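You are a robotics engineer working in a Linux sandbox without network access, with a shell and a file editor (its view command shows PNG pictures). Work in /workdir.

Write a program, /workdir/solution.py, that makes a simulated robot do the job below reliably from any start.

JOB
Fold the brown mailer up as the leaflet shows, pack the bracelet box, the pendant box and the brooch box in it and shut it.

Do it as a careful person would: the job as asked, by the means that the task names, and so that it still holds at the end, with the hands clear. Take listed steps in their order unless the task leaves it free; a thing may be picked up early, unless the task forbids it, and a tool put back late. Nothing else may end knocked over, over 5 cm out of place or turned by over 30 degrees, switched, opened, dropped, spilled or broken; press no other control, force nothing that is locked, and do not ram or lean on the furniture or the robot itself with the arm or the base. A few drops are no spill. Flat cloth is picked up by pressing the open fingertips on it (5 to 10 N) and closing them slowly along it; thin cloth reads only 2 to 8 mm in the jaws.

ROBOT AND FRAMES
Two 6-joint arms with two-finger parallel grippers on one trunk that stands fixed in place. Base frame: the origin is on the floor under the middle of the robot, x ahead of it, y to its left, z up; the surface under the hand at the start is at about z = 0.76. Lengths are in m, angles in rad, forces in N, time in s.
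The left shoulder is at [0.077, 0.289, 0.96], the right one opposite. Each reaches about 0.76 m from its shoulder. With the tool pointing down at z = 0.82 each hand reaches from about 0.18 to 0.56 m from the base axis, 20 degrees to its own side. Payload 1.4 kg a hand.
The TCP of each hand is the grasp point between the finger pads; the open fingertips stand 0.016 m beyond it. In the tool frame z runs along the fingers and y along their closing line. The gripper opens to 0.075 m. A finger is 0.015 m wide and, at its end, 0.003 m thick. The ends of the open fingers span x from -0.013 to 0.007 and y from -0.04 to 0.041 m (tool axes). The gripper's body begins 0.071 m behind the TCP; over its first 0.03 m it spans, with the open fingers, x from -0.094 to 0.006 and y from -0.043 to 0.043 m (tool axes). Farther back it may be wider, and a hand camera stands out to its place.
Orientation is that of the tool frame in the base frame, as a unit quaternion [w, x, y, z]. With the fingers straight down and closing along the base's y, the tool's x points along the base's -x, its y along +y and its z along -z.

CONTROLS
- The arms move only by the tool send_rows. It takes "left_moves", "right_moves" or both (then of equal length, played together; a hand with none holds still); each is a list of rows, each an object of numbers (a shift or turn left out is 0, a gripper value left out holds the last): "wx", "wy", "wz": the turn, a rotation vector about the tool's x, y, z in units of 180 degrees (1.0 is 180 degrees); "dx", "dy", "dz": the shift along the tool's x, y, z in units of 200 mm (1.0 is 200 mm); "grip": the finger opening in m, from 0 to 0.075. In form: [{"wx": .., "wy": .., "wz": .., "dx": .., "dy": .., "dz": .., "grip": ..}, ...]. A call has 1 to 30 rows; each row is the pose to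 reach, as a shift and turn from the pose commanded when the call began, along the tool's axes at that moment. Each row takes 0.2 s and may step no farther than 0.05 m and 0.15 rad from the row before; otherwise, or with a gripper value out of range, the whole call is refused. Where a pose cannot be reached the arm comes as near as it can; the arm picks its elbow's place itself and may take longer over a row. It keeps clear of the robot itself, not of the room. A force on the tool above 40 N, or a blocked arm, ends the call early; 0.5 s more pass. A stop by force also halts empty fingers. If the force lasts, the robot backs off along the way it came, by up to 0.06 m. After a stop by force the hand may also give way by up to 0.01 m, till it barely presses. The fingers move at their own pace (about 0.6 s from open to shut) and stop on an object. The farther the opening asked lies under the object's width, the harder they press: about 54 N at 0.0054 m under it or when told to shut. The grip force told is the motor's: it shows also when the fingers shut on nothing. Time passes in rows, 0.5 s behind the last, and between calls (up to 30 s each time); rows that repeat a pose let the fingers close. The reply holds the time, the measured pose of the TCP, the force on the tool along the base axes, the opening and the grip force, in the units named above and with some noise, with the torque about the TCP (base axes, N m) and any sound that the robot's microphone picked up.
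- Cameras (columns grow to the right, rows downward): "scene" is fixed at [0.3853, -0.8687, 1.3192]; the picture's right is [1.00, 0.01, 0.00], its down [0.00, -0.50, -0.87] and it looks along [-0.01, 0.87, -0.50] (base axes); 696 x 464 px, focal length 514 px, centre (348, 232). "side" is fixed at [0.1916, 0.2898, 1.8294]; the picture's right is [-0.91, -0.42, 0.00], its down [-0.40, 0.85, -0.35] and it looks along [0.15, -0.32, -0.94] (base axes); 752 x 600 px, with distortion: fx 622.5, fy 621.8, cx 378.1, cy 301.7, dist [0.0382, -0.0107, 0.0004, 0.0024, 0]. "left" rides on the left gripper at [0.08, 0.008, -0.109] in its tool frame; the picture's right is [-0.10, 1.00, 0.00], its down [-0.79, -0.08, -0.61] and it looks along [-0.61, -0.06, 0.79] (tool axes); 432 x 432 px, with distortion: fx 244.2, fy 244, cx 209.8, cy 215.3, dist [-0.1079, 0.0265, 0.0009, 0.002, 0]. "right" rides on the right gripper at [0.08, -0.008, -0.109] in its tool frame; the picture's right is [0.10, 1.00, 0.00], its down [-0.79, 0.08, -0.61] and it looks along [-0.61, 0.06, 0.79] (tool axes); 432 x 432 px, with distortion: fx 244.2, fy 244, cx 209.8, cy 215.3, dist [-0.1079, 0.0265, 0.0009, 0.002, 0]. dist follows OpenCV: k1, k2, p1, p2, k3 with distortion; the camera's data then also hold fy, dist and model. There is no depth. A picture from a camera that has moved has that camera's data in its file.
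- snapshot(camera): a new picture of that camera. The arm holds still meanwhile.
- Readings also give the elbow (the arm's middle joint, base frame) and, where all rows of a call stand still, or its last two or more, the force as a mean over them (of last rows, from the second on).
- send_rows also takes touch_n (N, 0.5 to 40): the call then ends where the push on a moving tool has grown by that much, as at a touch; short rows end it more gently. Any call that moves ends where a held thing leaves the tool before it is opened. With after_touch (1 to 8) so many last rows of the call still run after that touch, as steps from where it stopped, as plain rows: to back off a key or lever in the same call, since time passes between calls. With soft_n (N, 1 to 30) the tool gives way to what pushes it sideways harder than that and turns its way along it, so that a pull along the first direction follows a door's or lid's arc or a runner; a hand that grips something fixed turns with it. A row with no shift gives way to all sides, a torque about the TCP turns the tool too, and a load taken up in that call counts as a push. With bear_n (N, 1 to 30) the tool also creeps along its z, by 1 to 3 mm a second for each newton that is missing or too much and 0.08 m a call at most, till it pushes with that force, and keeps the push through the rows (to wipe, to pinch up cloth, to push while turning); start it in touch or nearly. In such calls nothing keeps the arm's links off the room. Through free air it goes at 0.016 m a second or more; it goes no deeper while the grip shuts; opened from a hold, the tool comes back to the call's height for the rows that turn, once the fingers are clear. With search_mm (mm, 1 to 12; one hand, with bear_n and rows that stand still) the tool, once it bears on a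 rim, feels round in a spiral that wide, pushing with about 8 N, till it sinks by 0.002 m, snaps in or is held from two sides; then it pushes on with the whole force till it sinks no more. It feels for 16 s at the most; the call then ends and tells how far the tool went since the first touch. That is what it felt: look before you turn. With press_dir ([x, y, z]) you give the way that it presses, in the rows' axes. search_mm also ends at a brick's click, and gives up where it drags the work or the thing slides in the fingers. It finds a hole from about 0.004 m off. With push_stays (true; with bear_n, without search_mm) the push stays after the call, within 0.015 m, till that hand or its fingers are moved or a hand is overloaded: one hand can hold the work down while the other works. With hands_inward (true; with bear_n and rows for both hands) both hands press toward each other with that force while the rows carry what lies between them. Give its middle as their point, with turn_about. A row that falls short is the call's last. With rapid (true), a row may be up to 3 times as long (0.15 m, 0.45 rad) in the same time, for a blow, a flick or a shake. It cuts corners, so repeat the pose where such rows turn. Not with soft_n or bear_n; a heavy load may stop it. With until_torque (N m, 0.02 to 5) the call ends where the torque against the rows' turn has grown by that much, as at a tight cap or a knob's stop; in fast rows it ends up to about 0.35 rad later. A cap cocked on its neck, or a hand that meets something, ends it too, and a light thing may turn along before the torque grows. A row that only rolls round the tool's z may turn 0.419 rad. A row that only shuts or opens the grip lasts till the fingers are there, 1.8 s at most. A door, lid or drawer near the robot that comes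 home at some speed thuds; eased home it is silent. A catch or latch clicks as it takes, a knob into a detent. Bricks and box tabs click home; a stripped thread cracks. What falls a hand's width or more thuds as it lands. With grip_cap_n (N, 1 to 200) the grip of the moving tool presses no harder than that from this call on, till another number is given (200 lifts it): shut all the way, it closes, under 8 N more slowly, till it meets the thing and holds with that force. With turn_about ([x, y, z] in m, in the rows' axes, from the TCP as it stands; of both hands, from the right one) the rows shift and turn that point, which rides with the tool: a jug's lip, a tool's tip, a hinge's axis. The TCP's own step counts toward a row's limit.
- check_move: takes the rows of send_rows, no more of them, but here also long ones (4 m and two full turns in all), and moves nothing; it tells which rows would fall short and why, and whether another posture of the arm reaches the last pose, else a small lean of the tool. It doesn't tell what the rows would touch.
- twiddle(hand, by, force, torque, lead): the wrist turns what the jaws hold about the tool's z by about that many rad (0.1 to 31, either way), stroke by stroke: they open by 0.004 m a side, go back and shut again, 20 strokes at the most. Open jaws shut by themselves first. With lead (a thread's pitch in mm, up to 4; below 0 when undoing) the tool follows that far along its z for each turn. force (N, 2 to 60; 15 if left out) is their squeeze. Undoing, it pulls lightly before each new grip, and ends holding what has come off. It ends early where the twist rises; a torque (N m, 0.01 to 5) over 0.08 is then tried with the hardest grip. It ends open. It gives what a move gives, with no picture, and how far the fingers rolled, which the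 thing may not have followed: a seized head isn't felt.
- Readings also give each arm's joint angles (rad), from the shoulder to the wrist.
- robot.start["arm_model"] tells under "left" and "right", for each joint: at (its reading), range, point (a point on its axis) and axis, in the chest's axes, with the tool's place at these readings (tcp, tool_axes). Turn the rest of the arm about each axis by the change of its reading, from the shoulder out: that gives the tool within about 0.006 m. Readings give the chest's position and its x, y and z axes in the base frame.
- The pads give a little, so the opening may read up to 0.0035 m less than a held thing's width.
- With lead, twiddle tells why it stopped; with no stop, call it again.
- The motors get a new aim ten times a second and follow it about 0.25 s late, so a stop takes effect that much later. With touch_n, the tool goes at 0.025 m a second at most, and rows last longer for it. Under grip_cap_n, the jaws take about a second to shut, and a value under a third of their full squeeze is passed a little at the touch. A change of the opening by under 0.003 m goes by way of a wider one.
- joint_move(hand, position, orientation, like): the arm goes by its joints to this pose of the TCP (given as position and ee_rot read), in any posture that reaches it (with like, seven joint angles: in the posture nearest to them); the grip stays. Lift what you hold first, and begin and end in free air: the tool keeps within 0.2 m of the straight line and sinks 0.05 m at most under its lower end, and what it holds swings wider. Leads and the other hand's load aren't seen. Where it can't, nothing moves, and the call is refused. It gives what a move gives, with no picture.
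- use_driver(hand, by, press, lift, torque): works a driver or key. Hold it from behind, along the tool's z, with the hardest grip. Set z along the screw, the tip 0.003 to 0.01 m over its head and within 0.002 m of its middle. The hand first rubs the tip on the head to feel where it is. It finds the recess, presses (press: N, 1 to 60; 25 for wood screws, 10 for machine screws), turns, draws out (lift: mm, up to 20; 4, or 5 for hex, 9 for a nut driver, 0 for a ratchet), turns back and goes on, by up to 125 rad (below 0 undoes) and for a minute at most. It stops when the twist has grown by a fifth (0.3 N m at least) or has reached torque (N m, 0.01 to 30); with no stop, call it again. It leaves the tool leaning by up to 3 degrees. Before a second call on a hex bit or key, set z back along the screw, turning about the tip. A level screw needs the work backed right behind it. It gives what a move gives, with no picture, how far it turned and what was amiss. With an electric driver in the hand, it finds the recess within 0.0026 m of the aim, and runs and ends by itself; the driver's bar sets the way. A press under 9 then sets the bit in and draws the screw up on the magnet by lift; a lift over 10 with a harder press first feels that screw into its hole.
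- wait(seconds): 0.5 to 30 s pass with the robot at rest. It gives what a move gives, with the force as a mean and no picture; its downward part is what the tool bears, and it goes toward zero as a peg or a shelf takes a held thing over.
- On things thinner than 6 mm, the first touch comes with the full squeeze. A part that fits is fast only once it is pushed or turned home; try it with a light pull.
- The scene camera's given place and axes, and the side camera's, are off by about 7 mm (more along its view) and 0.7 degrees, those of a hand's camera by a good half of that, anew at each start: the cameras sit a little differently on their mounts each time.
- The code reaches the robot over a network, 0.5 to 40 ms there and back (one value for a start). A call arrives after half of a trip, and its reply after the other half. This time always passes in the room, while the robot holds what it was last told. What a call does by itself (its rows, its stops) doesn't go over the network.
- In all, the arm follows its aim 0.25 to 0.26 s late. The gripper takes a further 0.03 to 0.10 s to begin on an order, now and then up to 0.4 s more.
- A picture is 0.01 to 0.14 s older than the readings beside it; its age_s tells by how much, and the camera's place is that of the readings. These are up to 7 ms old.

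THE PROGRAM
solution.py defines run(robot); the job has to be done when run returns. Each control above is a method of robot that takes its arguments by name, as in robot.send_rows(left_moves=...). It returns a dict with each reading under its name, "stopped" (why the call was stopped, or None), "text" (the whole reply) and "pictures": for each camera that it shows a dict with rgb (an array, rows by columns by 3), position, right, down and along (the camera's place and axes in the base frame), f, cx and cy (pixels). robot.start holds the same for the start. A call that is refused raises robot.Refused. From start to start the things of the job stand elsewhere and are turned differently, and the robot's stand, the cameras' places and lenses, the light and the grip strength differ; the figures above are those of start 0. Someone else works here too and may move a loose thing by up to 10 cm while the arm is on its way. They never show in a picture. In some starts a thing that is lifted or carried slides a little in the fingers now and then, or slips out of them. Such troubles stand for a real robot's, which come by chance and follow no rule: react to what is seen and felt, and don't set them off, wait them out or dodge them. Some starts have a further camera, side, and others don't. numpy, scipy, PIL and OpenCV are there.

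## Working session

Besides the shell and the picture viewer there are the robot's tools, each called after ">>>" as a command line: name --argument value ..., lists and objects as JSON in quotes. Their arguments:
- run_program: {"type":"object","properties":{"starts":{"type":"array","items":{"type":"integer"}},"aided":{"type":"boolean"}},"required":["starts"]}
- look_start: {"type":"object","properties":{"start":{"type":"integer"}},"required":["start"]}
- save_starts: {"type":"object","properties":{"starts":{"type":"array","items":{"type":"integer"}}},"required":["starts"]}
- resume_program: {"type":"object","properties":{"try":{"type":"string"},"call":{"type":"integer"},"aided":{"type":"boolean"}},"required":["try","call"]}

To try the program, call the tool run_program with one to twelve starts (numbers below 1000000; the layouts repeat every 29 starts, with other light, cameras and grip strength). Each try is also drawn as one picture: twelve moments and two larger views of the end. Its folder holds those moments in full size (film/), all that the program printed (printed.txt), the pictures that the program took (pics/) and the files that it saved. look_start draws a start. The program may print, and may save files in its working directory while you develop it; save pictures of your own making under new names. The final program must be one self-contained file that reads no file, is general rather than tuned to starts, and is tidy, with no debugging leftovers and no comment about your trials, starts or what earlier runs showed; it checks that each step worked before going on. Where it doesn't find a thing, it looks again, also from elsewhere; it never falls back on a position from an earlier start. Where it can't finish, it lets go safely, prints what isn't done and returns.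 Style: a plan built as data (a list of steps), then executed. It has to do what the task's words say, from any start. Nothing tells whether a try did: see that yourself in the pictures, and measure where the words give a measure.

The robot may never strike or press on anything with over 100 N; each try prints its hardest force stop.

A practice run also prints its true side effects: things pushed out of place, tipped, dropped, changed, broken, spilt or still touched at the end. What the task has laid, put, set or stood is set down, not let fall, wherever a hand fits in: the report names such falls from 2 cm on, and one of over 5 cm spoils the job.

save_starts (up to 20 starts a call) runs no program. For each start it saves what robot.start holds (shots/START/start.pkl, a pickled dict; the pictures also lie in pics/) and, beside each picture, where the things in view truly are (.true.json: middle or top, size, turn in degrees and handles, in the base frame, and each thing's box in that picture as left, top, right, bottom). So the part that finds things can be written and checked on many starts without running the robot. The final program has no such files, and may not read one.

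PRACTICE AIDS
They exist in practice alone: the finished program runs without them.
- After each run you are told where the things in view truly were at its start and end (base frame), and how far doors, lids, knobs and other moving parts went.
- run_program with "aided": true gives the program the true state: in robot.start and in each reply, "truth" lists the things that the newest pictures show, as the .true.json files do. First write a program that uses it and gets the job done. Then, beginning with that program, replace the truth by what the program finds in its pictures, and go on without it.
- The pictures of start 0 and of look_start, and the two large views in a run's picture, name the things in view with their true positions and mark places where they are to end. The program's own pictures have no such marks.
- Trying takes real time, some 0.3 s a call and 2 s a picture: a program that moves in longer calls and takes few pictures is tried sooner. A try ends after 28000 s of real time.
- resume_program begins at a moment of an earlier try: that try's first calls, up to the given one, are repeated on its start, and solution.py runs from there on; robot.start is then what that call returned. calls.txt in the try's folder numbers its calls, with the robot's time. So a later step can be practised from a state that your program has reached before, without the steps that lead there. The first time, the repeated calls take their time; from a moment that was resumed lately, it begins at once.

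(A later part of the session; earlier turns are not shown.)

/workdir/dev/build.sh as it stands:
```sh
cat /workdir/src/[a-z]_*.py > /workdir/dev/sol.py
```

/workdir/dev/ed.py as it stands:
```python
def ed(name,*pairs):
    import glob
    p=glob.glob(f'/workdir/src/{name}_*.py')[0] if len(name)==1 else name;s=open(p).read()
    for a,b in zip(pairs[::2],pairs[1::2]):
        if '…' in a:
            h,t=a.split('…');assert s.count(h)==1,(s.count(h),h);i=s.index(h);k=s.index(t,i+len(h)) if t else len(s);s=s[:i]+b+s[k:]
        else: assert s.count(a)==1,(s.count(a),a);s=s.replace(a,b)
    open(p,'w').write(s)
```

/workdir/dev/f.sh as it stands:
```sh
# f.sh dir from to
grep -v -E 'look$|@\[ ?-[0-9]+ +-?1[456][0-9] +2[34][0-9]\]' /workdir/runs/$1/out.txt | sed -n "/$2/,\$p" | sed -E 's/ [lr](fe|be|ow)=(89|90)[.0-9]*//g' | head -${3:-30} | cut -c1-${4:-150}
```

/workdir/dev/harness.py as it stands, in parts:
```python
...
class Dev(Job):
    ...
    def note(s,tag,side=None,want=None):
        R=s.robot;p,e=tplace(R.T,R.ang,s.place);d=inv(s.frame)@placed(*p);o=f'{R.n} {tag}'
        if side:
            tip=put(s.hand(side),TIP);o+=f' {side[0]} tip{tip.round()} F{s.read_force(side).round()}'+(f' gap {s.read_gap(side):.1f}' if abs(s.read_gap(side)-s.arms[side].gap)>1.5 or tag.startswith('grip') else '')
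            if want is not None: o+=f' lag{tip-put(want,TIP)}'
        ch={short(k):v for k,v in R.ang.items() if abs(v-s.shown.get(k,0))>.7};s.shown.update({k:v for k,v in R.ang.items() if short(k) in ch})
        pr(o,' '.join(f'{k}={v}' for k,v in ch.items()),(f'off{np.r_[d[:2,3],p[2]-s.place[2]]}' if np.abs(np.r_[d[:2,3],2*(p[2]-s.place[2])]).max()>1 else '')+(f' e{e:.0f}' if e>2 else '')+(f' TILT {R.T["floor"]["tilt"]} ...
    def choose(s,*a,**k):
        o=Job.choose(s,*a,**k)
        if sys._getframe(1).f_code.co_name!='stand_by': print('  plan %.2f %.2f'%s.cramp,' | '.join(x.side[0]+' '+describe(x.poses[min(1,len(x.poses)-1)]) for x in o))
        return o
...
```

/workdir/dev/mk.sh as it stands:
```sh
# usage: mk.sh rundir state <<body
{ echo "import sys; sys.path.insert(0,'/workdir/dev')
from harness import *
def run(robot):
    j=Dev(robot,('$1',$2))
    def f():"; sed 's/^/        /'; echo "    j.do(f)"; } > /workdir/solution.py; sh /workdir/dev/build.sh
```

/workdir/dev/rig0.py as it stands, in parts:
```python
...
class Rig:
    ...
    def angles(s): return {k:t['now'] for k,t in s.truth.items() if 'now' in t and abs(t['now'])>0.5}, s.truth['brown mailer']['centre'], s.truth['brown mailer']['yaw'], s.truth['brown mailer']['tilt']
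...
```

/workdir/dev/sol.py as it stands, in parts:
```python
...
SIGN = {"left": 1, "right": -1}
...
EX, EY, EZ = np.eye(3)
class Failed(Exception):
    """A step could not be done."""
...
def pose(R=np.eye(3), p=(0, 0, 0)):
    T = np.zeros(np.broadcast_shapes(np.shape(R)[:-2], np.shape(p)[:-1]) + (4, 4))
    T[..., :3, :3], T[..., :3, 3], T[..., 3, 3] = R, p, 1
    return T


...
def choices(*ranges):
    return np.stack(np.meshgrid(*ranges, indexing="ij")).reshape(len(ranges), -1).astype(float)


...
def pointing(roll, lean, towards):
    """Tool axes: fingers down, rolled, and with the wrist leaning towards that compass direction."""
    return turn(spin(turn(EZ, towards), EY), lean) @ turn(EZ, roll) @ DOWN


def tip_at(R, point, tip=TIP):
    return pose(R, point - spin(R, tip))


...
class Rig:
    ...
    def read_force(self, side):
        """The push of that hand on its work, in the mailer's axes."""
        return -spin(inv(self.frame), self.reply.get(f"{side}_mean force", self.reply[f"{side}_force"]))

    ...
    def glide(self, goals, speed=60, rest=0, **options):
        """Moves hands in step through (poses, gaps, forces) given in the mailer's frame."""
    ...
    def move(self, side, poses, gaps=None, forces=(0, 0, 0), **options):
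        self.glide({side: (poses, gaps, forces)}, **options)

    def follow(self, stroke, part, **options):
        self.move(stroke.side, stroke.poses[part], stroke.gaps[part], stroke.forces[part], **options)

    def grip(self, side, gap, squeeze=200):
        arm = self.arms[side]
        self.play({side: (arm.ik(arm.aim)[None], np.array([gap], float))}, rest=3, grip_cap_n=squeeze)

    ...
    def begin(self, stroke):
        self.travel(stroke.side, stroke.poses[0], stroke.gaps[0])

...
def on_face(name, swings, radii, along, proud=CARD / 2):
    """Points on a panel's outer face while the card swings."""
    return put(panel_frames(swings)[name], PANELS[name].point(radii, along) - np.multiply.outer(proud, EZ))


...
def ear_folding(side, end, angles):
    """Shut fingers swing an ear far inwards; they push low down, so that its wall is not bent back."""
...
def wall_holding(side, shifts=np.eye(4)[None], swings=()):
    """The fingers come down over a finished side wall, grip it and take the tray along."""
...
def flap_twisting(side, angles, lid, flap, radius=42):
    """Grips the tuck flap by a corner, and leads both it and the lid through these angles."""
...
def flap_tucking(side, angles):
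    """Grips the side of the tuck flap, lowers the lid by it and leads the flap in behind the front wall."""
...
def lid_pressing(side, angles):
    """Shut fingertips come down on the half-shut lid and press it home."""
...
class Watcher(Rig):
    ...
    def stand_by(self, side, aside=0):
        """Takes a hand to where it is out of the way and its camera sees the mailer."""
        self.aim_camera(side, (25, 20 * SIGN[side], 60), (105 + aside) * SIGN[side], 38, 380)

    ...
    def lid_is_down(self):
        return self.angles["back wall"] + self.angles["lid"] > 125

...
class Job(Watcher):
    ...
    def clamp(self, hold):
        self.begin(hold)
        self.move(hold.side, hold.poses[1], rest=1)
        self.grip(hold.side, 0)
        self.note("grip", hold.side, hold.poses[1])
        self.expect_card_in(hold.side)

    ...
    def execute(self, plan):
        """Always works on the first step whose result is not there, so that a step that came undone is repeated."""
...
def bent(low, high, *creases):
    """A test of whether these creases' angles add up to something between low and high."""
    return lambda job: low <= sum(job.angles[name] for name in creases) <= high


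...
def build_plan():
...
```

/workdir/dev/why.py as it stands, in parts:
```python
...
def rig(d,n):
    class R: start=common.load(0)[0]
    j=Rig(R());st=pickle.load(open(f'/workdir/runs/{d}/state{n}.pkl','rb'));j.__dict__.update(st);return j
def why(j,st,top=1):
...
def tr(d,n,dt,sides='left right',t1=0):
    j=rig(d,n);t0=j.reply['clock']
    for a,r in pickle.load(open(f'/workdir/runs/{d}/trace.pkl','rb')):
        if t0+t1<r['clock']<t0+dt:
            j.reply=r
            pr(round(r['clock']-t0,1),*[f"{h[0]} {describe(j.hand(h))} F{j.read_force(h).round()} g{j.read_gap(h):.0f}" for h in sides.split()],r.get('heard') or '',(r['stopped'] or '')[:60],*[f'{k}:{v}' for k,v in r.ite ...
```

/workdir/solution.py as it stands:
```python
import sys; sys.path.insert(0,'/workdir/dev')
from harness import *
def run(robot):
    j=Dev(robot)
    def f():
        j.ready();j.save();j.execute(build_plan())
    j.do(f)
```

View /workdir/tmp/a.png

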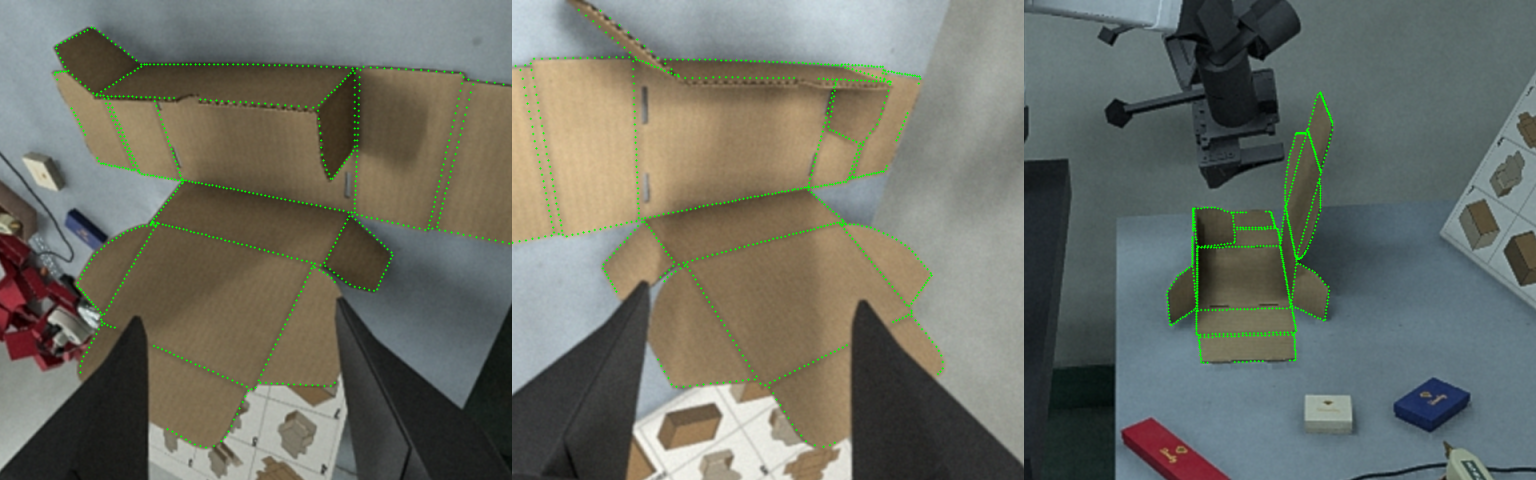

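```bash
cd /workdir; for d in runs/073_*; do echo "$d $(grep -B1 -A12 -m1 '## fold the left ears' $d/out.txt | grep -E '==|plan|top l tip\[[34]' | head -3 | sed -E 's/\| l r[-0-9]+ l[0-9]+ t[0-9]+ @\[ ?-.*//; s/r r[^|]*\|//' | tr -s ' ' | tr '\n' ' ' | cut -c1-230)"; done; for d in runs/073_*; do grep -A1 -m1 '## fold the right ears' $d/out.txt | tail -1 | cut -c1-140; done; cat dev/feas.py
```

```text
runs/073_start1 == 241 t430 [423 139 -3]  plan 0.11 0.84 l r60 l44 t105 @[127 123 19]  252 top l tip[43 66 12] F[1 0 -1] lag[-0.2 0.5 -0.2] bw=84.5 lbe=154.0 
runs/073_start13 == 228 t406 [419 151 -2] fw=92 lfe=-33 rfe=-37  plan 0.21 0.95 l r60 l44 t105 @[127 123 17]  238 top l tip[46 66 14] F[1 0 0] lag[1.8 0.2 1.4] bw=85.9 lbe=160.8 off[-1.3 -0.1 0.2] 
runs/073_start14 == 191 t350 [450 140 -6] fw=91 lfe=-29 rfe=-35  plan 0.21 1.56 l r30 l52 t120 @[125 131 15]  202 top l tip[46 66 14] F[2 -1 -1] lag[1.9 0.8 0.3] bw=82.6 lbe=160.2 llw=3.8 off[-1.2 0.1 -0.1] 
runs/073_start17 == 237 t413 [420 146 -2] fw=93 lfe=-32 rfe=-36  plan 1.28 1.91 l r60 l36 t105 @[127 125 14]  246 top l tip[46 65 16] F[1 -1 0] lag[1.8 -0.6 2] bw=85.5 lbe=154.4 l=-3.5 
runs/073_start19 == 250 t433 [424 140 -4]  plan 0.52 1.91 l r15 l52 t120 @[126 124 20]  259 top l tip[45 65 15] F[0 0 0] lag[1.7 -0.2 3.2] bw=84.4 
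runs/073_start2 == 168 t318 [448 142 -6]  plan 1.33 2.55 l r15 l44 t120 @[128 123 15]  178 top l tip[48 65 17] F[1 0 0] lag[3.5 -0.7 4] llw=0.7 l=-14.0 off[-0.9 -1 0.1] 
runs/073_start3 == 237 t419 [421 140 -2]  plan 0.05 0.99 l r45 l52 t105 @[126 126 19]  247 top l tip[44 66 12] F[1 -1 0] lag[0.8 0.9 0.2] lbe=159.0 off[-0.1 1.2 -0.2] 
runs/073_start4 == 239 t426 [426 146 -6] fw=92 lfe=-31 rfe=-36  plan 0.17 0.90 l r60 l44 t105 @[127 123 18]  250 top l tip[46 66 14] F[0 0 0] lag[2.8 0.3 1.5] bw=84.1 off[-0.6 1.6 -0.1] 
runs/073_start6 == 209 t384 [430 145 -5] fw=92 lfe=-31 rfe=-36  plan 0.83 2.18 l r15 l52 t120 @[127 126 16]  221 top l tip[45 65 16] F[0 0 0] lag[1 -0.6 2.8] off[-1.6 0.2 0.1] 
runs/073_start8 == 238 t418 [430 142 -5] fw=93 lfe=-31 rfe=-36  plan 0.85 1.77 l r-45 l52 t105 @[126 127 16]  247 top l tip[45 68 15] F[1 -2 -1] lag[1.5 2.9 2] bw=82.6 lbe=160.4 llw=132.1 l=-6.3 
  plan 0.30 0.99 l r90 l0 t-180 @[  0 145   3] | r r-60 l44 t-105 @[ 128 -123   17] | r r-45 l28 t-120 @[-124 -131   19]
  plan 0.01 0.70 l r90 l0 t-180 @[  0 145   3] | r r-60 l44 t-105 @[ 126 -126   18] | r r-45 l28 t-120 @[-123 -131   21]
  plan 0.16 0.84 l r90 l0 t-180 @[  0 145   3] | r r-60 l44 t-105 @[ 127 -125   14] | r r-45 l28 t-120 @[-123 -132   20]
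  plan 0.03 0.75 l r90 l0 t-180 @[  0 145   3] | r r-60 l44 t-105 @[ 127 -126   16] | r r-45 l36 t-120 @[-123 -131   21]
  plan 0.18 0.87 l r90 l0 t-180 @[  0 145   3] | r r-60 l44 t-105 @[ 127 -124   16] | r r-45 l28 t-120 @[-125 -127   20]
  plan 0.04 0.79 l r45 l15 t180 @[  0 145   3] | r r-60 l44 t-105 @[ 126 -126   18] | r r-45 l36 t-120 @[-124 -129   21]
  plan 0.27 0.65 l r90 l0 t-180 @[  0 145   3] | r r-60 l44 t-90 @[ 128 -123   15] | r r-45 l28 t-120 @[-124 -131   20]
  plan 0.02 0.71 l r90 l0 t-180 @[  0 145   3] | r r-60 l44 t-105 @[ 127 -126   16] | r r-60 l28 t-120 @[-124 -132   16]
  plan 0.02 0.71 l r45 l0 t-180 @[  0 145   3] | r r-60 l44 t-105 @[ 126 -129   16] | r r-45 l28 t-120 @[-123 -130   21]
from harness import *
from multiprocessing import Pool
class Got(Exception): pass
class Fake: start={'left_position':[.3,.3,.98],'right_position':[.3,-.3,.98],'left_ee_rot':[0,0,1,0],'right_ee_rot':[0,0,1,0]}
class D(Job):
    def __init__(s): Rig.__init__(s,Fake());s.n=0
    def choose(s,*a,**k):
        o=Job.choose(s,*a,limit=1e9);s.n+=1
        if s.n>=s.want: raise Got
        return o
A={};S={}
def add(k,fn,side,after): S[k]=(fn,side,dict(A));A.update(after)
add('wing','crease_wing','left',{'left lid wing':29})
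add('back','back_wall','left',{'left lid wing':0,'back wall':83,'left back ear':-22,'right back ear':-22})
add('front','front_wall','left',{'front wall':93,'left front ear':-32,'right front ear':-32})
add('lears','ears','left',{'front wall':90,'left front ear':90,'left back ear':90})
add('rears','ears','right',{'right front ear':90,'right back ear':90})
for s in SIGN: add(s[0]+'raise','raise_side',s,side_swings(s,30,48));add(s[0]+'roll','roll_side',s,side_swings(s,90,180))
add('flap','tuck_flap','right',{'back wall':86,'lid':4,'tuck flap':69})
add('rwing','lid_wing','right',{'right lid wing':96});add('lwing','lid_wing','left',{'left lid wing':96});add('shut','shut','right',{})
def one(a):
    k,p=a;fn,side,an=S[k];j=D();j.want=1+(k=='shut');j.place=np.array(p,float);j.angles.update(an)
    try: getattr(j,fn)(side)
    except Got: return j.cramp[0]
def table(keys,xs,ys,hs):
    with Pool(2) as P:
        for k in keys:
            r=np.reshape(P.map(one,[(k,(x,y,h)) for x in xs for h in hs for y in ys]),(len(xs),len(hs),len(ys)))
            print(k.ljust(7),' | '.join(f'{x} '+' '.join(''.join('.' if v<.5 else str(int(v+.5)) if v<9 else '#' for v in row) for row in b) for x,b in zip(xs,r)))
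```

```bash
cd /workdir/dev; cat > t1.py <<'E'
from why import *
import sol
for d,n in [(1,241),(13,228),(14,191),(17,237),(19,250),(2,168),(6,209),(8,238)]:
    j=rig(f'073_start{d}',n);print(d,j.place.round(),[round(j.angles[k]) for k in ('back wall','lid','left lid wing','left back ear')],end=' ');why(j,ear_folding('left','back',j.angles),1)
E
python3 t1.py; cat > e_tmp.py <<'E'
from ed import ed
ed('e','np.interp(swing, (-60, 0), (62, 46)),','np.r_[62, 62, 49, [46] * 11],')
E
python3 e_tmp.py; sh build.sh; python3 t1.py
```

```text
1 [423. 139.  -3.] [87, -13, 5, -44] cramp 0.11 cost 0.68 r60 l44 t105 @[127 123 19] -> r60 l44 t130 @[43 65 12] joint2 m0 0.21 body 0.0
13 [419. 151.  -2.] [86, -10, 4, -44] cramp 0.21 cost 0.68 r60 l44 t105 @[127 123 17] -> r60 l44 t130 @[44 65 13] joint2 m0 0.24 | lbe m1 b14 5 body 0.0
14 [450. 140.  -6.] [84, -3, 4, -36] cramp 0.21 cost 1.30 r30 l52 t120 @[125 131 15] -> r30 l52 t145 @[44 65 14] joint2 m0 0.44 | lbe m1 b15 5 body 0.0
17 [420. 146.  -2.] [83, -2, 4, -42] cramp 1.28 cost 0.58 r60 l36 t105 @[127 125 14] -> r60 l36 t130 @[44 65 14] joint2 m0 0.06 | lbe m1 b14 3 | llw m1 b48 2 body 0.0
19 [424. 140.  -4.] [88, -9, 4, -44] cramp 0.52 cost 1.30 r15 l52 t120 @[126 124 20] -> r15 l52 t145 @[43 65 12] joint2 m0 0.60 | lfe m13 b48 5 | lbe m1 b10 4 | llw m13 b24 4 body 0.0
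2 [448. 142.  -6.] [84, -13, 4, -45] cramp 1.33 cost 1.12 r15 l44 t120 @[128 123 15] -> r15 l44 t145 @[44 65 13] joint2 m0 0.31 | lbe m1 b14 1 | llw m13 b24 1 body 0.0
6 [430. 145.  -5.] [84, -7, 4, -41] cramp 0.83 cost 1.30 r15 l52 t120 @[127 126 16] -> r15 l52 t145 @[44 65 13] joint2 m0 0.57 | lbe m1 b15 3 body 0.0
8 [430. 142.  -5.] [85, -5, 1, -40] cramp 0.85 cost 0.86 r-45 l52 t105 @[126 127 16] -> r-45 l52 t130 @[44 65 13] joint2 m0 0.11 | lbe m1 b15 5 | llw m6 b25 3 body 0.0
1 [423. 139.  -3.] [87, -13, 5, -44] cramp 0.11 cost 0.68 r60 l44 t105 @[127 123 19] -> r60 l44 t130 @[43 65 12] joint2 m0 0.21 body 0.0
13 [419. 151.  -2.] [86, -10, 4, -44] cramp 0.21 cost 0.68 r60 l44 t105 @[127 123 17] -> r60 l44 t130 @[44 65 13] joint2 m0 0.24 | lbe m1 b14 5 body 0.0
14 [450. 140.  -6.] [84, -3, 4, -36] cramp 0.21 cost 1.30 r30 l52 t120 @[125 131 15] -> r30 l52 t145 @[44 65 14] joint2 m0 0.44 | lbe m1 b15 5 body 0.0
17 [420. 146.  -2.] [83, -2, 4, -42] cramp 1.28 cost 0.58 r60 l36 t105 @[127 125 14] -> r60 l36 t130 @[44 65 14] joint2 m0 0.06 | lbe m1 b14 3 | llw m1 b48 2 body 0.0
19 [424. 140.  -4.] [88, -9, 4, -44] cramp 0.52 cost 1.30 r15 l52 t120 @[126 124 20] -> r15 l52 t145 @[43 65 12] joint2 m0 0.60 | lfe m13 b48 5 | lbe m2 b10 4 | llw m13 b24 4 body 0.0
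2 [448. 142.  -6.] [84, -13, 4, -45] cramp 1.33 cost 1.12 r15 l44 t120 @[128 123 15] -> r15 l44 t145 @[44 65 13] joint2 m0 0.31 | lbe m1 b14 1 | llw m13 b24 1 body 0.0
6 [430. 145.  -5.] [84, -7, 4, -41] cramp 0.83 cost 1.30 r15 l52 t120 @[127 126 16] -> r15 l52 t145 @[44 65 13] joint2 m0 0.57 | lbe m1 b15 3 body 0.0
8 [430. 142.  -5.] [85, -5, 1, -40] cramp 0.60 cost 1.30 r30 l52 t120 @[126 127 16] -> r30 l52 t145 @[44 65 13] joint2 m0 0.63 | lbe m1 b10 3 body 0.0
```

```bash
cd /workdir/dev; cat > e_tmp.py <<'E'
from ed import ed
ed('e','choices(range(-150, 181, 15), range(20, 61, 8), range(-45, 31, 15), (0, 25))','choices(range(10, 91, 10), range(20, 61, 4), range(-40, 31, 10), (0, 25))',
'''    poses = tip_at(pointing(roll, lean, towards), points)
    poses[:, 0] = poses[:, 0] @ pose(p=-60 * EZ)
    pushed = np.r_[angles[name], angles[name] + 14,''','''    poses = tip_at(pointing(SIGN[side] * roll, lean, towards), points)
    poses[:, 0] = pose(p=.6 * ahead * np.maximum(first + 10, 0) * EX) @ poses[:, 0] @ pose(p=-60 * EZ)
    pushed = np.r_[angles[name], angles[name] + 24,''')
E
python3 e_tmp.py; sh build.sh; sed -i "s/;why(j,ear_folding('left','back',j.angles),1)/;why(j,ear_folding('left','back',j.angles),1);d in(17,2) and [why(j,ear_folding(s,e,j.angles)) for s,e in (('left','front'),('right','back'),('right','front'))]/" t1.py; python3 t1.py
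```

```text
1 [423. 139.  -3.] [87, -13, 5, -44] cramp 0.12 cost 0.82 r50 l44 t110 @[127 123 19] -> r50 l44 t135 @[43 65 12] joint2 m0 0.20 | lbe m2 b10 6 | llw m13 b39 6 body 0.0
13 [419. 151.  -2.] [86, -10, 4, -44] cramp 0.24 cost 0.82 r50 l44 t110 @[127 123 17] -> r50 l44 t135 @[44 65 13] joint2 m0 0.23 | lbe m2 b10 5 body 0.0
14 [450. 140.  -6.] [84, -3, 4, -36] cramp 0.17 cost 1.30 r30 l52 t120 @[125 131 15] -> r30 l52 t145 @[44 65 14] joint2 m0 0.18 | lbe m2 b10 6 body 0.0
17 [420. 146.  -2.] [83, -2, 4, -42] cramp 0.69 cost 0.82 r70 l44 t110 @[127 125 14] -> r70 l44 t135 @[44 65 14] joint2 m0 0.17 | lbe m2 b10 3 body 0.0
cramp 0.01 cost 0.03 r60 l32 t110 @[-119 135 25] -> r60 l32 t85 @[-42 65 11] joint3 m11 0.66 body 0.0
cramp 0.16 cost 0.57 r-60 l44 t-100 @[127 -127 14] -> r-60 l44 t-125 @[44 -65 14] joint5 m13 0.26 | rlw m1 b47 6 body 0.0
cramp 0.07 cost 0.02 r-40 l36 t-120 @[-121 -132 25] -> r-40 l36 t-95 @[-42 -65 11] joint2 m0 0.47 body 0.0
19 [424. 140.  -4.] [88, -9, 4, -44] cramp 1.11 cost 1.02 r60 l36 t120 @[126 124 20] -> r60 l36 t145 @[43 65 12] joint2 m0 0.31 | lbe m2 b14 2 | llw m13 b34 4 body 0.0
2 [448. 142.  -6.] [84, -13, 4, -45] cramp 1.46 cost 1.20 r10 l48 t120 @[128 123 15] -> r10 l48 t145 @[44 65 13] joint2 m0 0.06 | lfe m9 b47 2 | lbe m2 b10 2 | llw m13 b24 6 body 0.0
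cramp 0.03 cost 0.02 r10 l36 t120 @[-123 127 27] -> r10 l36 t95 @[-42 65 11] joint3 m11 0.72 body 0.0
cramp 0.01 cost 0.51 r-60 l40 t-100 @[128 -123 15] -> r-60 l40 t-125 @[44 -65 13] joint5 m13 0.23 body 0.0
cramp 0.06 cost 0.00 r-10 l32 t-120 @[-122 -127 27] -> r-10 l32 t-95 @[-42 -65 11] joint2 m0 0.76 body 0.1
6 [430. 145.  -5.] [84, -7, 4, -41] cramp 0.58 cost 1.20 r20 l48 t120 @[127 126 16] -> r20 l48 t145 @[44 65 13] joint2 m0 0.33 | lbe m2 b10 3 | llw m13 b25 4 body 0.0
8 [430. 142.  -5.] [85, -5, 1, -40] cramp 0.50 cost 0.82 r70 l44 t110 @[126 127 16] -> r70 l44 t135 @[44 65 13] joint2 m0 0.08 | lbe m2 b10 5 body 0.0
```

```bash
cd /workdir/dev; cat > e_tmp.py <<'E'
from ed import ed
ed('e','np.interp(swing, (0, 90), (40, 12))','np.interp(swing, (-40, 90), (62, 12))','(((lean - 30) / 40) ** 2 + ((first + 30) / 60) ** 2','(((lean - 38) / 50) ** 2 + ((first + 30) / 80) ** 2')
E
python3 e_tmp.py; sh build.sh; python3 t1.py | cut -c1-200;  python3 -c "
from why import *
tr('073_start13',301,40,t1=14)
print()
tr('073_start4',570,30)"
```

```text
1 [423. 139.  -3.] [87, -13, 5, -44] cramp 0.00 cost 0.39 r60 l40 t110 @[127 123 19] -> r60 l40 t135 @[43 65 12] joint2 m0 0.25 body 0.0
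13 [419. 151.  -2.] [86, -10, 4, -44] cramp 0.02 cost 0.39 r60 l40 t110 @[127 123 17] -> r60 l40 t135 @[44 65 13] joint2 m0 0.29 body 0.0
14 [450. 140.  -6.] [84, -3, 4, -36] cramp 0.00 cost 0.60 r50 l48 t120 @[125 131 15] -> r50 l48 t145 @[44 65 14] joint2 m0 0.20 body 0.0
17 [420. 146.  -2.] [83, -2, 4, -42] cramp 0.13 cost 0.41 r70 l44 t110 @[127 125 14] -> r70 l44 t135 @[44 65 14] joint2 m0 0.17 | lbe m1 b14 6 body 0.0
cramp 0.02 cost 0.00 r30 l36 t120 @[-119 135 25] -> r30 l36 t95 @[-42 65 11] joint2 m1 0.69 body 0.0
cramp 0.00 cost 0.39 r-60 l40 t-110 @[127 -127 14] -> r-60 l40 t-135 @[44 -65 14] joint5 m13 0.27 body 0.0
cramp 0.03 cost 0.00 r-40 l40 t-120 @[-121 -132 25] -> r-40 l40 t-95 @[-42 -65 11] joint2 m0 0.39 body 0.0
19 [424. 140.  -4.] [88, -9, 4, -44] cramp 0.05 cost 0.69 r30 l56 t120 @[126 124 20] -> r30 l56 t145 @[43 65 12] joint2 m0 0.42 body 0.0
2 [448. 142.  -6.] [84, -13, 4, -45] cramp 0.20 cost 0.69 r30 l56 t120 @[128 123 15] -> r30 l56 t145 @[44 65 13] joint2 m0 0.14 | lbe m1 b14 5 body 0.0
cramp 0.03 cost 0.00 r10 l36 t120 @[-123 127 27] -> r10 l36 t95 @[-42 65 11] joint3 m11 0.72 body 0.0
cramp 0.00 cost 0.25 r-60 l40 t-100 @[128 -123 15] -> r-60 l40 t-125 @[44 -65 13] joint5 m13 0.23 body 0.0
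cramp 0.02 cost 0.02 r-50 l36 t-110 @[-122 -127 27] -> r-50 l36 t-85 @[-42 -65 11] joint5 m1 0.28 body 0.0
6 [430. 145.  -5.] [84, -7, 4, -41] cramp 0.06 cost 0.58 r70 l32 t120 @[127 126 16] -> r70 l32 t145 @[44 65 13] joint2 m0 0.32 body 0.0
8 [430. 142.  -5.] [85, -5, 1, -40] cramp 0.02 cost 0.60 r40 l48 t120 @[126 127 16] -> r40 l48 t145 @[44 65 13] joint2 m0 0.42 body 0.0
14.7 l r2 l25 t128 @[-2 213 79] F[-1 0 0] g8 r r-45 l14 t178 @[-3 -32 0] F[ 1 1 -14] g0
19.0 l r2 l25 t128 @[-3 121 80] F[0 -1 -1] g65 r r-45 l14 t178 @[-3 -32 0] F[ 1 1 -13] g0
21.7 l r5 l39 t114 @[-3 102 52] F[ 2 -4 -18] g22 r r-45 l14 t178 @[-3 -32 -1] F[0 0 -12] g0
24.7 l r3 l18 t149 @[-3 90 9] F[0 -3 -1] g42 r r-45 l14 t178 @[-3 -32 0] F[ 0 1 -14] g0
25.9 l r1 l15 t172 @[-3 98 9] F[0 -1 -3] g18 r r-45 l15 t-179 @[ 1 -29 3] F[-1 0 0] g0 stopped in row 3 (right hand): the force on the tool passed
28.4 l r0 l15 t174 @[-4 100 9] F[1 0 0] g10 r r-45 l15 t179 @[ 2 -30 4] F[0 1 0] g0 click, click
29.3 l r1 l15 t172 @[-4 100 9] F[1 0 0] g13 r r-45 l15 t179 @[ 2 -30 4] F[-1 -2 0] g0
30.6 l r1 l15 t172 @[-3 97 9] F[0 0 0] g25 r r-45 l15 t179 @[ 2 -30 4] F[0 0 0] g0
33.1 l r1 l15 t172 @[-21 100 84] F[0 0 1] g25 r r-45 l15 t179 @[ 2 -30 4] F[0 0 0] g0
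33.8 l r1 l15 t172 @[-21 100 84] F[-1 1 1] g25 r r-45 l15 t179 @[ 2 -29 5] F[1 1 0] g0
35.1 l r1 l15 t172 @[-21 100 84] F[0 0 1] g25 r r-46 l16 t-179 @[ 4 -28 5] F[-1 -1 -1] g12
37.7 l r1 l15 t172 @[-20 100 84] F[-2 1 0] g25 r r-45 l15 t179 @[-17 -30 77] F[1 2 1] g12

4.8 l r1 l38 t105 @[-44 161 241] F[0 -1 0] g74 r r1 l91 t-82 @[ 46 -122 219] F[-1 0 0] g30
6.3 l r1 l38 t105 @[-44 162 241] F[-1 -1 1] g74 r r1 l92 t-82 @[38 -78 216] F[1 1 -1] g30
8.0 l r1 l38 t105 @[-44 162 241] F[0 0 0] g74 r r1 l91 t-82 @[40 -77 214] F[1 0 0] g2
13.8 l r1 l38 t105 @[-44 162 241] F[0 0 0] g74 r r79 l83 t-87 @[-51 -76 118] F[0 0 1] g2
15.3 l r1 l38 t105 @[-44 162 241] F[1 1 1] g74 r r83 l84 t-88 @[-56 -74 99] F[0 2 -3] g2
17.1 l r0 l0 t51 @[-14 35 140] F[1 -1 0] g0 r r83 l84 t-88 @[-57 -74 99] F[-1 -1 -2] g2
19.2 l r0 l1 t61 @[-16 33 120] F[-3 0 -23] g0 r r81 l83 t-88 @[-60 -75 96] F[1 1 -3] g2
21.1 l r0 l0 t18 @[-15 34 111] F[0 0 -4] g0 r r80 l82 t-88 @[-60 -76 92] F[0 1 -1] g8
23.6 l r0 l0 t73 @[-13 33 110] F[0 0 -1] g0 r r80 l82 t-88 @[-58 -130 98] F[-1 -1 0] g9
28.3 l r0 l1 t27 @[-26 34 83] F[-3 -2 -30] g0 r r77 l81 t-89 @[-60 -132 92] F[1 1 4] g8
```

```bash
cd /workdir; sh dev/f.sh 073_start4 '## pack the pend' 32 140 | grep -v "tray "; echo; sh dev/f.sh 073_start2 '## pack the pend' 24 140| grep -v "tray "; echo; sh dev/f.sh 073_start1 '## pack the brac' 26 140| grep -v "tray "; grep -A6 '## lean' runs/073_start14/out.txt | cut -c1-140;  grep -B1 -m1 '## lean' runs/073_start14/out.txt
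```

```text
468 ## pack the pendant box off[-1.5 1.5 -0.4]
  plan 0.69 2.45 r r34 l52 t-146 @[ -11 -479    8]
spot pend True [1 1] 0
470 moved [-0.9 -2.7] 0 bw=83.1 l=-18.2 off[-1.2 1.7 -0.3]
473 grip r tip[-10 -484 9] F[0 0 0] gap 51.9 lag[0.5 -2.1 0.9] off[-1 1.4 -0.2]
477 grip down r tip[-24 2 16] F[0 1 -3] gap 51.9 lag[-1.5 -0.8 0.2] bw=84.4 fw=88.5 l=-20.4 off[-0.7 2.2 -0.5]
SEEN [1 -1 1] 0.88 llw 4/11
== 484 t888 [413 122 0]
484 ## pack the brooch box off[-1.2 1.4 -0.6]
  plan 0.14 0.51 r r89 l24 t-91 @[ -91 -356    4]
spot broo True [-2 -1] 0
486 moved [-1.8 3] 0 fw=87.8 off[-1 1.3 -0.4]
489 grip r tip[-92 -355 5] F[0 0 0] gap 52.2 lag[0.2 -2.3 0.9] off[-1.2 1.3 -0.5]
   TEXT 491 heard: thud
491 STOP stopped in row 9 (right hand): the held thing left the tool; the comma [1.3, -0.9, 0.2] [0.6, 1.0, -0.1] off[-1.4 1.4 -0.5]
Trouble while trying to pack the brooch box: an arm was stopped: stopped in row 9 (right hand): the held thing left the tool; the commanded 
SEEN [1 -2 1] 0.88 llw 4/11
== 496 t909 [413 122 0]
496 ## pack the brooch box off[-1.1 1.8 -0.6]
spot broo True [-3 0] -1
  plan 0.32 0.65 r r89 l24 t-91 @[ -26 -249    4]
spot broo True [-1 0] -1
499 moved [0.6 -2] 0 off[-1.1 1.8 -0.6]
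502 grip r tip[-27 -251 5] F[0 0 0] gap 52.4 lag[-1.1 0.3 0.5] off[-1.1 1.8 -0.6]
506 grip down r tip[-25 -51 15] F[-1 0 1] gap 52.4 lag[0.3 0.3 3.7] off[-1.2 1.8 -0.5]

398 ## pack the pendant box off[-2.3 0.6 0.3]
  plan 0.00 0.43 r r20 l37 t-160 @[ 238 -320   22]
400 pulled r tip[126 -321 19] F[-2 0 -6] lag[-1.9 -0.5 -1.5] off[-2.3 0.6 0.3]
  plan 0.00 0.06 r r15 l25 t180 @[  53 -322  153]
spot pend True [-2 1] 0
SEEN [2 0 0] 0.91 ?lbe
== 408 t784 [418 124 0]
408 ## pack the pendant box off[-2 -0.2 0.3]
  plan 2.89 3.43 r r-53 l32 t127 @[ 136 -313    4]
spot pend True [2 0] 1
410 moved [-3.4 1] 1 off[-2.1 -0.2 0.2]
413 grip r tip[137 -316 6] F[0 0 0] gap 51.4 lag[-0.1 0.5 1.7] off[-2.1 -0.2 0.2]
417 grip down r tip[-23 20 12] F[1 2 0] gap 51.4 lag[-0.3 0.7 2.1] off[-2.4 -0.2 0]
SEEN [2 0 0] 0.89 ?lbe
== 424 t816 [414 123 0]
424 ## pack the brooch box off[-2.1 0.1 0.2]
  plan 0.06 0.39 r r50 l24 t-130 @[ -71 -364    4]
spot broo True [-2 -1] -1
426 moved [-2.3 0.4] 0 bw=86.2 l=-14.0 off[-2.1 0.1 0.2]
429 grip r tip[-73 -364 6] F[0 0 0] gap 52.2 lag[-0.4 1.7 1.7] off[-2.1 0.1 0.2]
433 grip down r tip[-23 -39 14] F[0 0 0] gap 52.2 lag[-0.1 0.9 2.6] off[-2.2 0.1 0.1]

417 ## pack the bracelet box fw=87.5 lwt=92.0 off[-1.8 0.5 -0.2]
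  plan 0.60 1.28 r r-68 l24 t112 @[-138 -359    4]
spot brac True [0 2] 0
419 moved [-1 0.2] 0 off[-1.9 0.6 -0.2]
422 grip r tip[-139 -361 4] F[0 0 0] gap 0.0 lag[-0.9 -0.8 0] off[-1.9 0.6 -0.2]
Trouble while trying to pack the bracelet box: the fingers have missed the bracelet box.
== 430 t795 [416 125 0]
430 ## pack the bracelet box off[-1.5 0.5 -0.2]
  plan 0.69 1.40 r r111 l24 t-69 @[-133 -373    4]
spot brac True [-3 1] 0
432 moved [89.2 -45.8] 2 off[-1.6 0.6 -0.2]
Trouble while trying to pack the bracelet box: the bracelet box is no longer where it was.
  plan 0.00 0.15 l r30 l38 t105 @[-40 148 251]
== 437 t807 [416 126 0]
437 ## pack the bracelet box off[-1.3 -0.2 -0.2]
  plan 0.59 1.57 r r113 l24 t-67 @[-127 -261    4]
spot brac True [-3 0] 0
439 moved [-0.4 0.9] 0 bw=85.8 l=-13.2 off[-1.3 -0.2 -0.2]
442 grip r tip[-129 -262 5] F[0 0 0] gap 40.3 lag[-1 -0.2 0.7] off[-1.3 -0.2 -0.2]
446 grip down r tip[36 2 12] F[0 -1 -2] gap 40.3 lag[-0.9 -0.2 0.3] l=-14.1 off[-1.3 -0.2 -0.3]
== 453 t838 [416 125 0]
453 ## pack the pendant box off[-1.8 0.6 -0.1]
  plan 0.72 2.48 r r-14 l52 t166 @[  96 -335    8]
spot pend True [-2 1] 0
455 moved [-3.5 1.5] 0 off[-1.8 0.6 -0.1]
375 ## lean the lid back lwt=91.8 l=-6.6 off[-2.3 0.5 -0.4]
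Trouble while trying to lean the lid back: there is no room for the hands.
  plan 0.00 0.01 l r0 l38 t105 @[-43 163 240]
  plan 0.00 0.08 r r-15 l38 t-105 @[ -43 -156  245]
== 380 t717 [417 119 0] l=-5
380 ## pack the bracelet box off[-2.2 0.7 -0.3]
  plan 0.60 1.29 r r50 l32 t-130 @[  42 -379    4]
--
407 ## lean the lid back off[-1.4 -0.4 -0.3]
  plan 2.76 3.17 l r0 l20 t-180 @[-19 105  42] | r r80 l100 t-92 @[ 98 -65 244]
410 grip l tip[-20 105 41] F[1 0 0] gap 8.8 lag[-0.6 0.2 -1.2] bw=85.8 l=-4.1 liw=89.4 off[-0.9 -2 -0.2]
413 grip r tip[98 -66 245] F[0 0 0] gap 2.2 lag[-0.4 -0.7 0.9] l=-5.0 tf=0.9 off[-0.8 -2 -0.3]
  plan 0.00 0.00 l r0 l38 t105 @[-43 163 240]
  plan 0.00 0.00 r r-0 l38 t-105 @[ -43 -162  240]
424 tray bracelet box 0.73 lwt=89.7 l=-20.4 off[-1.3 -0.2 -0.3]
== 375 t712 [417 120 0]
375 ## lean the lid back lwt=91.8 l=-6.6 off[-2.3 0.5 -0.4]
```

```bash
cd /workdir/dev; cat > t2.py <<'E'
from why import *
j=rig('073_start14',375);print(j.angles['back wall'],j.angles['lid'])
for l0 in (-12,-5,3,10):
    j.angles['lid']=l0
    lid = np.r_[np.linspace(l0, -46, 5)[1:], -32, -20]
    for side in SIGN: print(l0,side,end=' ');why(j,flap_twisting(side,j.angles,lid,0*lid))
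    up=90-j.angles['back wall']
    lid = np.r_[np.linspace(l0, up - 36, 7)[1:], up + np.array([-25, -10, 10, 29, 15, 0])];flap = np.r_[np.linspace(0, 124, 7)[1:], 95, 76, 80, 82, 77, 70]
    print('  tuck',end=' ');why(j,flap_twisting('right',j.angles,lid,flap))
E
python3 t2.py; cd ..; for d in runs/073_*; do echo $(grep -A1 -E '## (lean|fold the tuck)' $d/out.txt | grep plan | sed 's/l r.*|//'| cut -c1-60); done
```

```text
83.91678756331144 -3.235846123998576
-12 left cramp 146.36 cost 0.10 r-84 l39 t66 @[122 56 219] -> r-82 l43 t58 @[142 56 211] joint3 m5 -1.31 body 0.0
-12 right cramp 5.34 cost 0.32 r67 l104 t-95 @[129 -67 239] -> r56 l103 t-97 @[151 -67 230] joint3 m0 -0.08 | rlw m1 b47 -1 body 0.0
  tuck cramp 1.30 cost 0.19 r70 l95 t-92 @[128 -64 236] -> r165 l92 t-85 @[34 -64 216] joint5 m11 0.04 | rlw m7 b44 3 body 0.0
-5 left cramp 146.36 cost 0.10 r-86 l36 t75 @[104 56 224] -> r-82 l43 t58 @[142 56 211] joint3 m5 -1.31 body 0.0
-5 right cramp 9.28 cost 0.32 r76 l105 t-93 @[108 -67 244] -> r56 l103 t-97 @[151 -67 230] joint3 m0 -0.18 | rlw m4 b47 -1 body 0.0
  tuck cramp 1.30 cost 0.19 r78 l95 t-91 @[107 -64 241] -> r165 l92 t-85 @[34 -64 216] joint5 m11 0.04 | rlw m7 b44 3 body 0.0
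3 left cramp 146.36 cost 0.10 r-89 l35 t86 @[82 56 226] -> r-82 l43 t58 @[142 56 211] joint3 m5 -1.31 body 0.0
3 right cramp 15.51 cost 0.32 r86 l105 t-91 @[83 -67 247] -> r56 l103 t-97 @[151 -67 230] joint3 m0 -0.30 | rlw m1 b47 -1 body 0.0
  tuck cramp 1.30 cost 0.19 r87 l95 t-90 @[83 -64 244] -> r165 l92 t-85 @[34 -64 216] joint5 m11 0.04 | rlw m7 b44 3 body 0.0
10 left cramp 146.36 cost 0.10 r-91 l35 t96 @[63 56 226] -> r-82 l43 t58 @[142 56 211] joint3 m5 -1.31 body 0.0
10 right cramp 22.36 cost 0.32 r95 l105 t-89 @[62 -67 247] -> r56 l103 t-97 @[151 -67 230] joint3 m0 -0.40 | rlw m7 b47 -1 body 0.0
  tuck cramp 1.30 cost 0.19 r94 l95 t-90 @[62 -64 244] -> r165 l92 t-85 @[34 -64 216] joint5 m11 0.04 | rlw m7 b44 3 body 0.0
plan 1.06 1.61 r r71 l95 t-92 @[123 -64 236]
plan 1.03 1.58 r r73 l95 t-91 @[117 -64 238]
plan 2.76 3.17 r r80 l100 t-92 @[ 98 -65 244] plan 1.28 1.84 r r67 l95 t-92 @[141 -64 230]
plan 3.05 3.35 r r79 l100 t-92 @[103 -65 244] plan 1.62 2.17 r r67 l95 t-92 @[139 -64 231]

plan 1.24 1.79 r r70 l95 t-92 @[127 -64 236]
plan 2.53 2.94 r r83 l100 t-91 @[ 85 -65 246] plan 0.89 1.44 r r75 l95 t-91 @[114 -64 239]
plan 0.06 0.56 r r63 l90 t-90 @[149 -62 224]
plan 0.00 0.00 l r0 l38 t105 @[-45 161 243] plan 0.99 1.54 r r77 l95 t-91 @[104 -64 241]
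```

```bash
cd /workdir/dev; cat > t2.py <<'E'
from why import *
for d,n in (('073_start14',375),):
  j=rig(d,n)
  for l0 in (-5,8):
    j.angles['lid']=l0
    lid = np.r_[np.linspace(l0, -46, 5)[1:], -32, -20]
    for k in (15,25,35): print(l0,k,end=' ');why(j,flap_twisting('right',j.angles,lid,np.interp(lid,(-46,-20),(k,k/4))))
E
python3 t2.py; grep -A8 '## lean' ../runs/073_start{17,3}/out.txt | grep -h == 
```

```text
-5 15 cramp 2.39 cost 0.25 r77 l100 t-92 @[107 -65 243] -> r64 l99 t-94 @[148 -65 229] joint2 m5 -0.04 body 0.0
-5 25 cramp 0.52 cost 0.19 r78 l95 t-91 @[107 -64 241] -> r68 l95 t-92 @[146 -64 228] joint2 m5 0.05 body 0.0
-5 35 cramp 0.00 cost 0.14 r79 l90 t-90 @[107 -62 239] -> r73 l90 t-90 @[143 -62 227] joint2 m5 0.17 body 0.0
8 15 cramp 4.29 cost 0.25 r92 l100 t-90 @[68 -65 246] -> r64 l99 t-94 @[148 -65 229] joint3 m0 -0.11 body 0.0
8 25 cramp 0.52 cost 0.19 r92 l95 t-90 @[68 -64 244] -> r68 l95 t-92 @[146 -64 228] joint2 m5 0.05 body 0.0
8 35 cramp 0.00 cost 0.14 r92 l90 t-90 @[68 -62 242] -> r73 l90 t-90 @[143 -62 227] joint2 m5 0.17 body 0.0
../runs/073_start17/out.txt-== 429 t786 [417 121 0] l=-18
../runs/073_start3/out.txt-== 443 t826 [419 121 0] l=-15
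```

```bash
cd /workdir/dev; cat > e_tmp.py <<'E'
from ed import ed
ed('e','''"""Shut fingertips come down on the half-shut lid and press it home."""
    swings = {"lid": np.array([67, 67, 74, 82, 91])''','''"""Shut fingertips come down on the half-shut lid, go down with it and press it home."""
    swings = {"lid": np.array([55, 55, 60, 64, 67, 74, 82, 91])''','90, 35 * SIGN[side], 2.5)','82, 35 * SIGN[side], 2.5)','np.outer((0, -2, -3, -3, -7), EZ)','np.outer((0, *[-3] * 6, -8), EZ)')
ed('g','''        """One hand leads the flap in behind the front wall; the other takes…        self.note("pressed"''','''        """One hand leads the flap in behind the front wall; the other bears on the lid and presses it home."""
        press, = self.choose(lid_pressing(OTHER[side], self.angles))
        if self.angles["back wall"] + self.angles["lid"] < 158 or self.angles["tuck flap"] < 82:
            self.lead_flap_in(*self.choose(flap_tucking(side, self.angles)), press)
        else:
            self.begin(press)
        self.follow(press, slice(5, None), speed=25, rest=12, touch_n=22)
''','''    def shut(self, side):''','''    def lead_flap_in(self, tuck, press):
        self.clamp(tuck)
        self.follow(tuck, slice(2, 7), speed=30)
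        self.note("m7", tuck.side, tuck.poses[6])
        self.angles.update({name: swing[6] for name, swing in tuck.angles.items()})
        self.begin(press)
        self.follow(press, 1, speed=20, rest=3)
        self.note("on", press.side, press.poses[1])
        self.glide({tuck.side: (tuck.poses[7:], None, tuck.forces[7:]), press.side: (press.poses[2:5], None, press.forces[2:5])},
                   speed=20, rest=2)
        self.note("held", press.side, press.poses[4])
        if self.read_force(press.side)[2] < -16:
            self.follow(press, 0)
            self.stand_by(press.side)
            self.follow(tuck, slice(8, 0, -1), speed=40)
            raise Failed("the lid has caught on a wall")
        self.grip(tuck.side, 9)
        self.move(tuck.side, tuck.poses[-1] @ pose(p=-55 * EZ), speed=30)

    def shut(self, side):''',
'''        hold, bend = self.choose(wall_holding(OTHER[side]), flap_twisting(side, self.angles, lid, 0 * lid + self.angles["tuck flap"]))''',
'''        flap = np.interp(lid, (-46, -20), (30, 10))
        hold, bend = self.choose(wall_holding(OTHER[side]), flap_twisting(side, self.angles, lid, flap))''','''        self.angles["lid"] = lid[-1]
''','''        self.angles.update({"lid": lid[-1], "tuck flap": flap[-1]})
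''')
ed('h','bent(87, 120, f"{side} lid wing"), FOR_LID','wing_folded(side), FOR_LID','''    return on_face("left lid wing", job.angles, 60, 212)[2] > 12
''','''    return job.angles["back wall"] > 60 or on_face("left lid wing", job.angles, 60, 212)[2] > 12


def wing_folded(side):
    """Once the lid is part of the way down, the side wall guides the wing."""
    return lambda job: (80 if job.lid_is_down() else 87) <= job.angles[f"{side} lid wing"] <= 120
''')
E
python3 e_tmp.py; cd ..; sh dev/mk.sh 073_start4 570 <<E
j.execute(build_plan())
E
```

```text
(no output)
```

>>> resume_program --try "073_start4" --call 570 --aided true

```text
start 4: the program ran to its end; ended at 1151 s after 46 calls; force stops 0; side effects: none; picture: runs/074_start4/film.png
truly, at the start (base frame, m): brown mailer middle [0.279, 0.186, 0.761], turned -91.0 degrees; bracelet box middle [0.299, -0.135, 0.769], turned 169.0 degrees; brown mailer inside top [0.283, 0.186, 0.763], turned -91.0 degrees; pendant box middle [0.472, -0.121, 0.769], turned 177.0 degrees; brooch box middle [0.317, -0.227, 0.769], turned -91.0 degrees; brown mailer right inner wall middle [0.277, -0.036, 0.761], turned to 0.0 degrees (shut 90.0, open 0.0); brown mailer back wall middle [0.381, 0.185, 0.761], turned to -0.0 degrees (shut 90.0, open 0.0); brown mailer right wall top middle [0.277, 0.003, 0.761], turned to 0.0 degrees (shut 90.0, open 0.0); brown mailer right outer wall middle [0.278, 0.042, 0.761], turned to 0.0 degrees (shut 90.0, open 0.0); brown mailer right back ear middle [0.378, 0.05, 0.761], turned to 0.0 degrees (shut 90.0, open 0.0); brown mailer front wall middle [0.177, 0.187, 0.761], turned to 0.0 degrees (shut 90.0, open 0.0); brown mailer right front ear middle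 [0.177, 0.052, 0.761], turned to -0.0 degrees (shut 90.0, open 0.0); brown mailer left outer wall middle [0.28, 0.33, 0.761], turned to 0.0 degrees (shut 90.0, open 0.0); brown mailer lid middle [0.481, 0.184, 0.761], turned to -0.0 degrees (shut 90.0, open 0.0); brown mailer left back ear middle [0.381, 0.32, 0.761], turned to 0.0 degrees (shut 90.0, open 0.0); brown mailer right lid wing middle [0.481, 0.06, 0.761], turned to 0.0 degrees (shut 90.0, open 0.0)
truly, at the end (base frame, m): brown mailer middle [0.429, 0.118, 0.761], turned -82.0 degrees; bracelet box middle [0.468, 0.118, 0.772], turned -82.0 degrees; brown mailer inside top [0.433, 0.119, 0.763], turned -82.0 degrees; pendant box middle [0.395, 0.14, 0.772], turned -81.0 degrees; brooch box middle [0.426, 0.059, 0.772], turned -78.0 degrees; brown mailer left lid wing middle [0.428, 0.213, 0.879], turned to 95.5 degrees (shut 90.0, open 0.0); brown mailer right lid wing middle [0.453, 0.026, 0.879], turned to 95.4 degrees (shut 90.0, open 0.0); brown mailer tuck flap middle [0.403, 0.115, 0.945], turned to 67.6 degrees (shut 90.0, open 0.0); brown mailer left wall top middle [0.414, 0.222, 0.833], turned to 84.4 degrees (shut 90.0, open 0.0); brown mailer right wall top middle [0.443, 0.014, 0.833], turned to 84.3 degrees (shut 90.0, open 0.0); brown mailer lid middle [0.464, 0.123, 0.89], turned to 26.2 degrees (shut 90.0, open 0.0); brown mailer right front ear middle [0.407, 0.009, 0.796], turned to 89.6 degrees (shut 90.0, open 0.0); brown mailer left front ear middle [0.378, 0.217, 0.796], turned to 89.6 degrees (shut 90.0, open 0.0); brown mailer left outer wall middle [0.414, 0.226, 0.797], turned to 89.6 degrees (shut 90.0, open 0.0); brown mailer left inner wall middle [0.415, 0.219, 0.798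], turned to 95.0 degrees (shut 90.0, open 0.0); brown mailer right outer wall middle [0.444, 0.011, 0.797], turned to 89.6 degrees (shut 90.0, open 0.0)
truly, parts that move: brown mailer right inner wall turns from 90 (shut) to 0 (open) degrees: 0 at the start, -1.3 to 109.6 on the way, 95.1 at the end; brown mailer back wall turns from 90 (shut) to 0 (open) degrees: -0 at the start, -0 to 161.1 on the way, 90.9 at the end; brown mailer right wall top turns from 90 (shut) to 0 (open) degrees: 0 at the start, 0 to 98.1 on the way, 84.3 at the end; brown mailer right outer wall turns from 90 (shut) to 0 (open) degrees: 0 at the start, -0.1 to 90.3 on the way, 89.6 at the end; brown mailer right back ear turns from 90 (shut) to 0 (open) degrees: 0 at the start, -77.6 to 155.1 on the way, 89.6 at the end; brown mailer front wall turns from 90 (shut) to 0 (open) degrees: 0 at the start, 0 to 157.1 on the way, 89.6 at the end; brown mailer right front ear turns from 90 (shut) to 0 (open) degrees: -0 at the start, -64.9 to 149.5 on the way, 89.6 at the end; brown mailer left outer wall turns from 90 (shut) to 0 (open) degrees: 0 at the start, -0.1 to 90.4 on the way, 89.6 at the end
```

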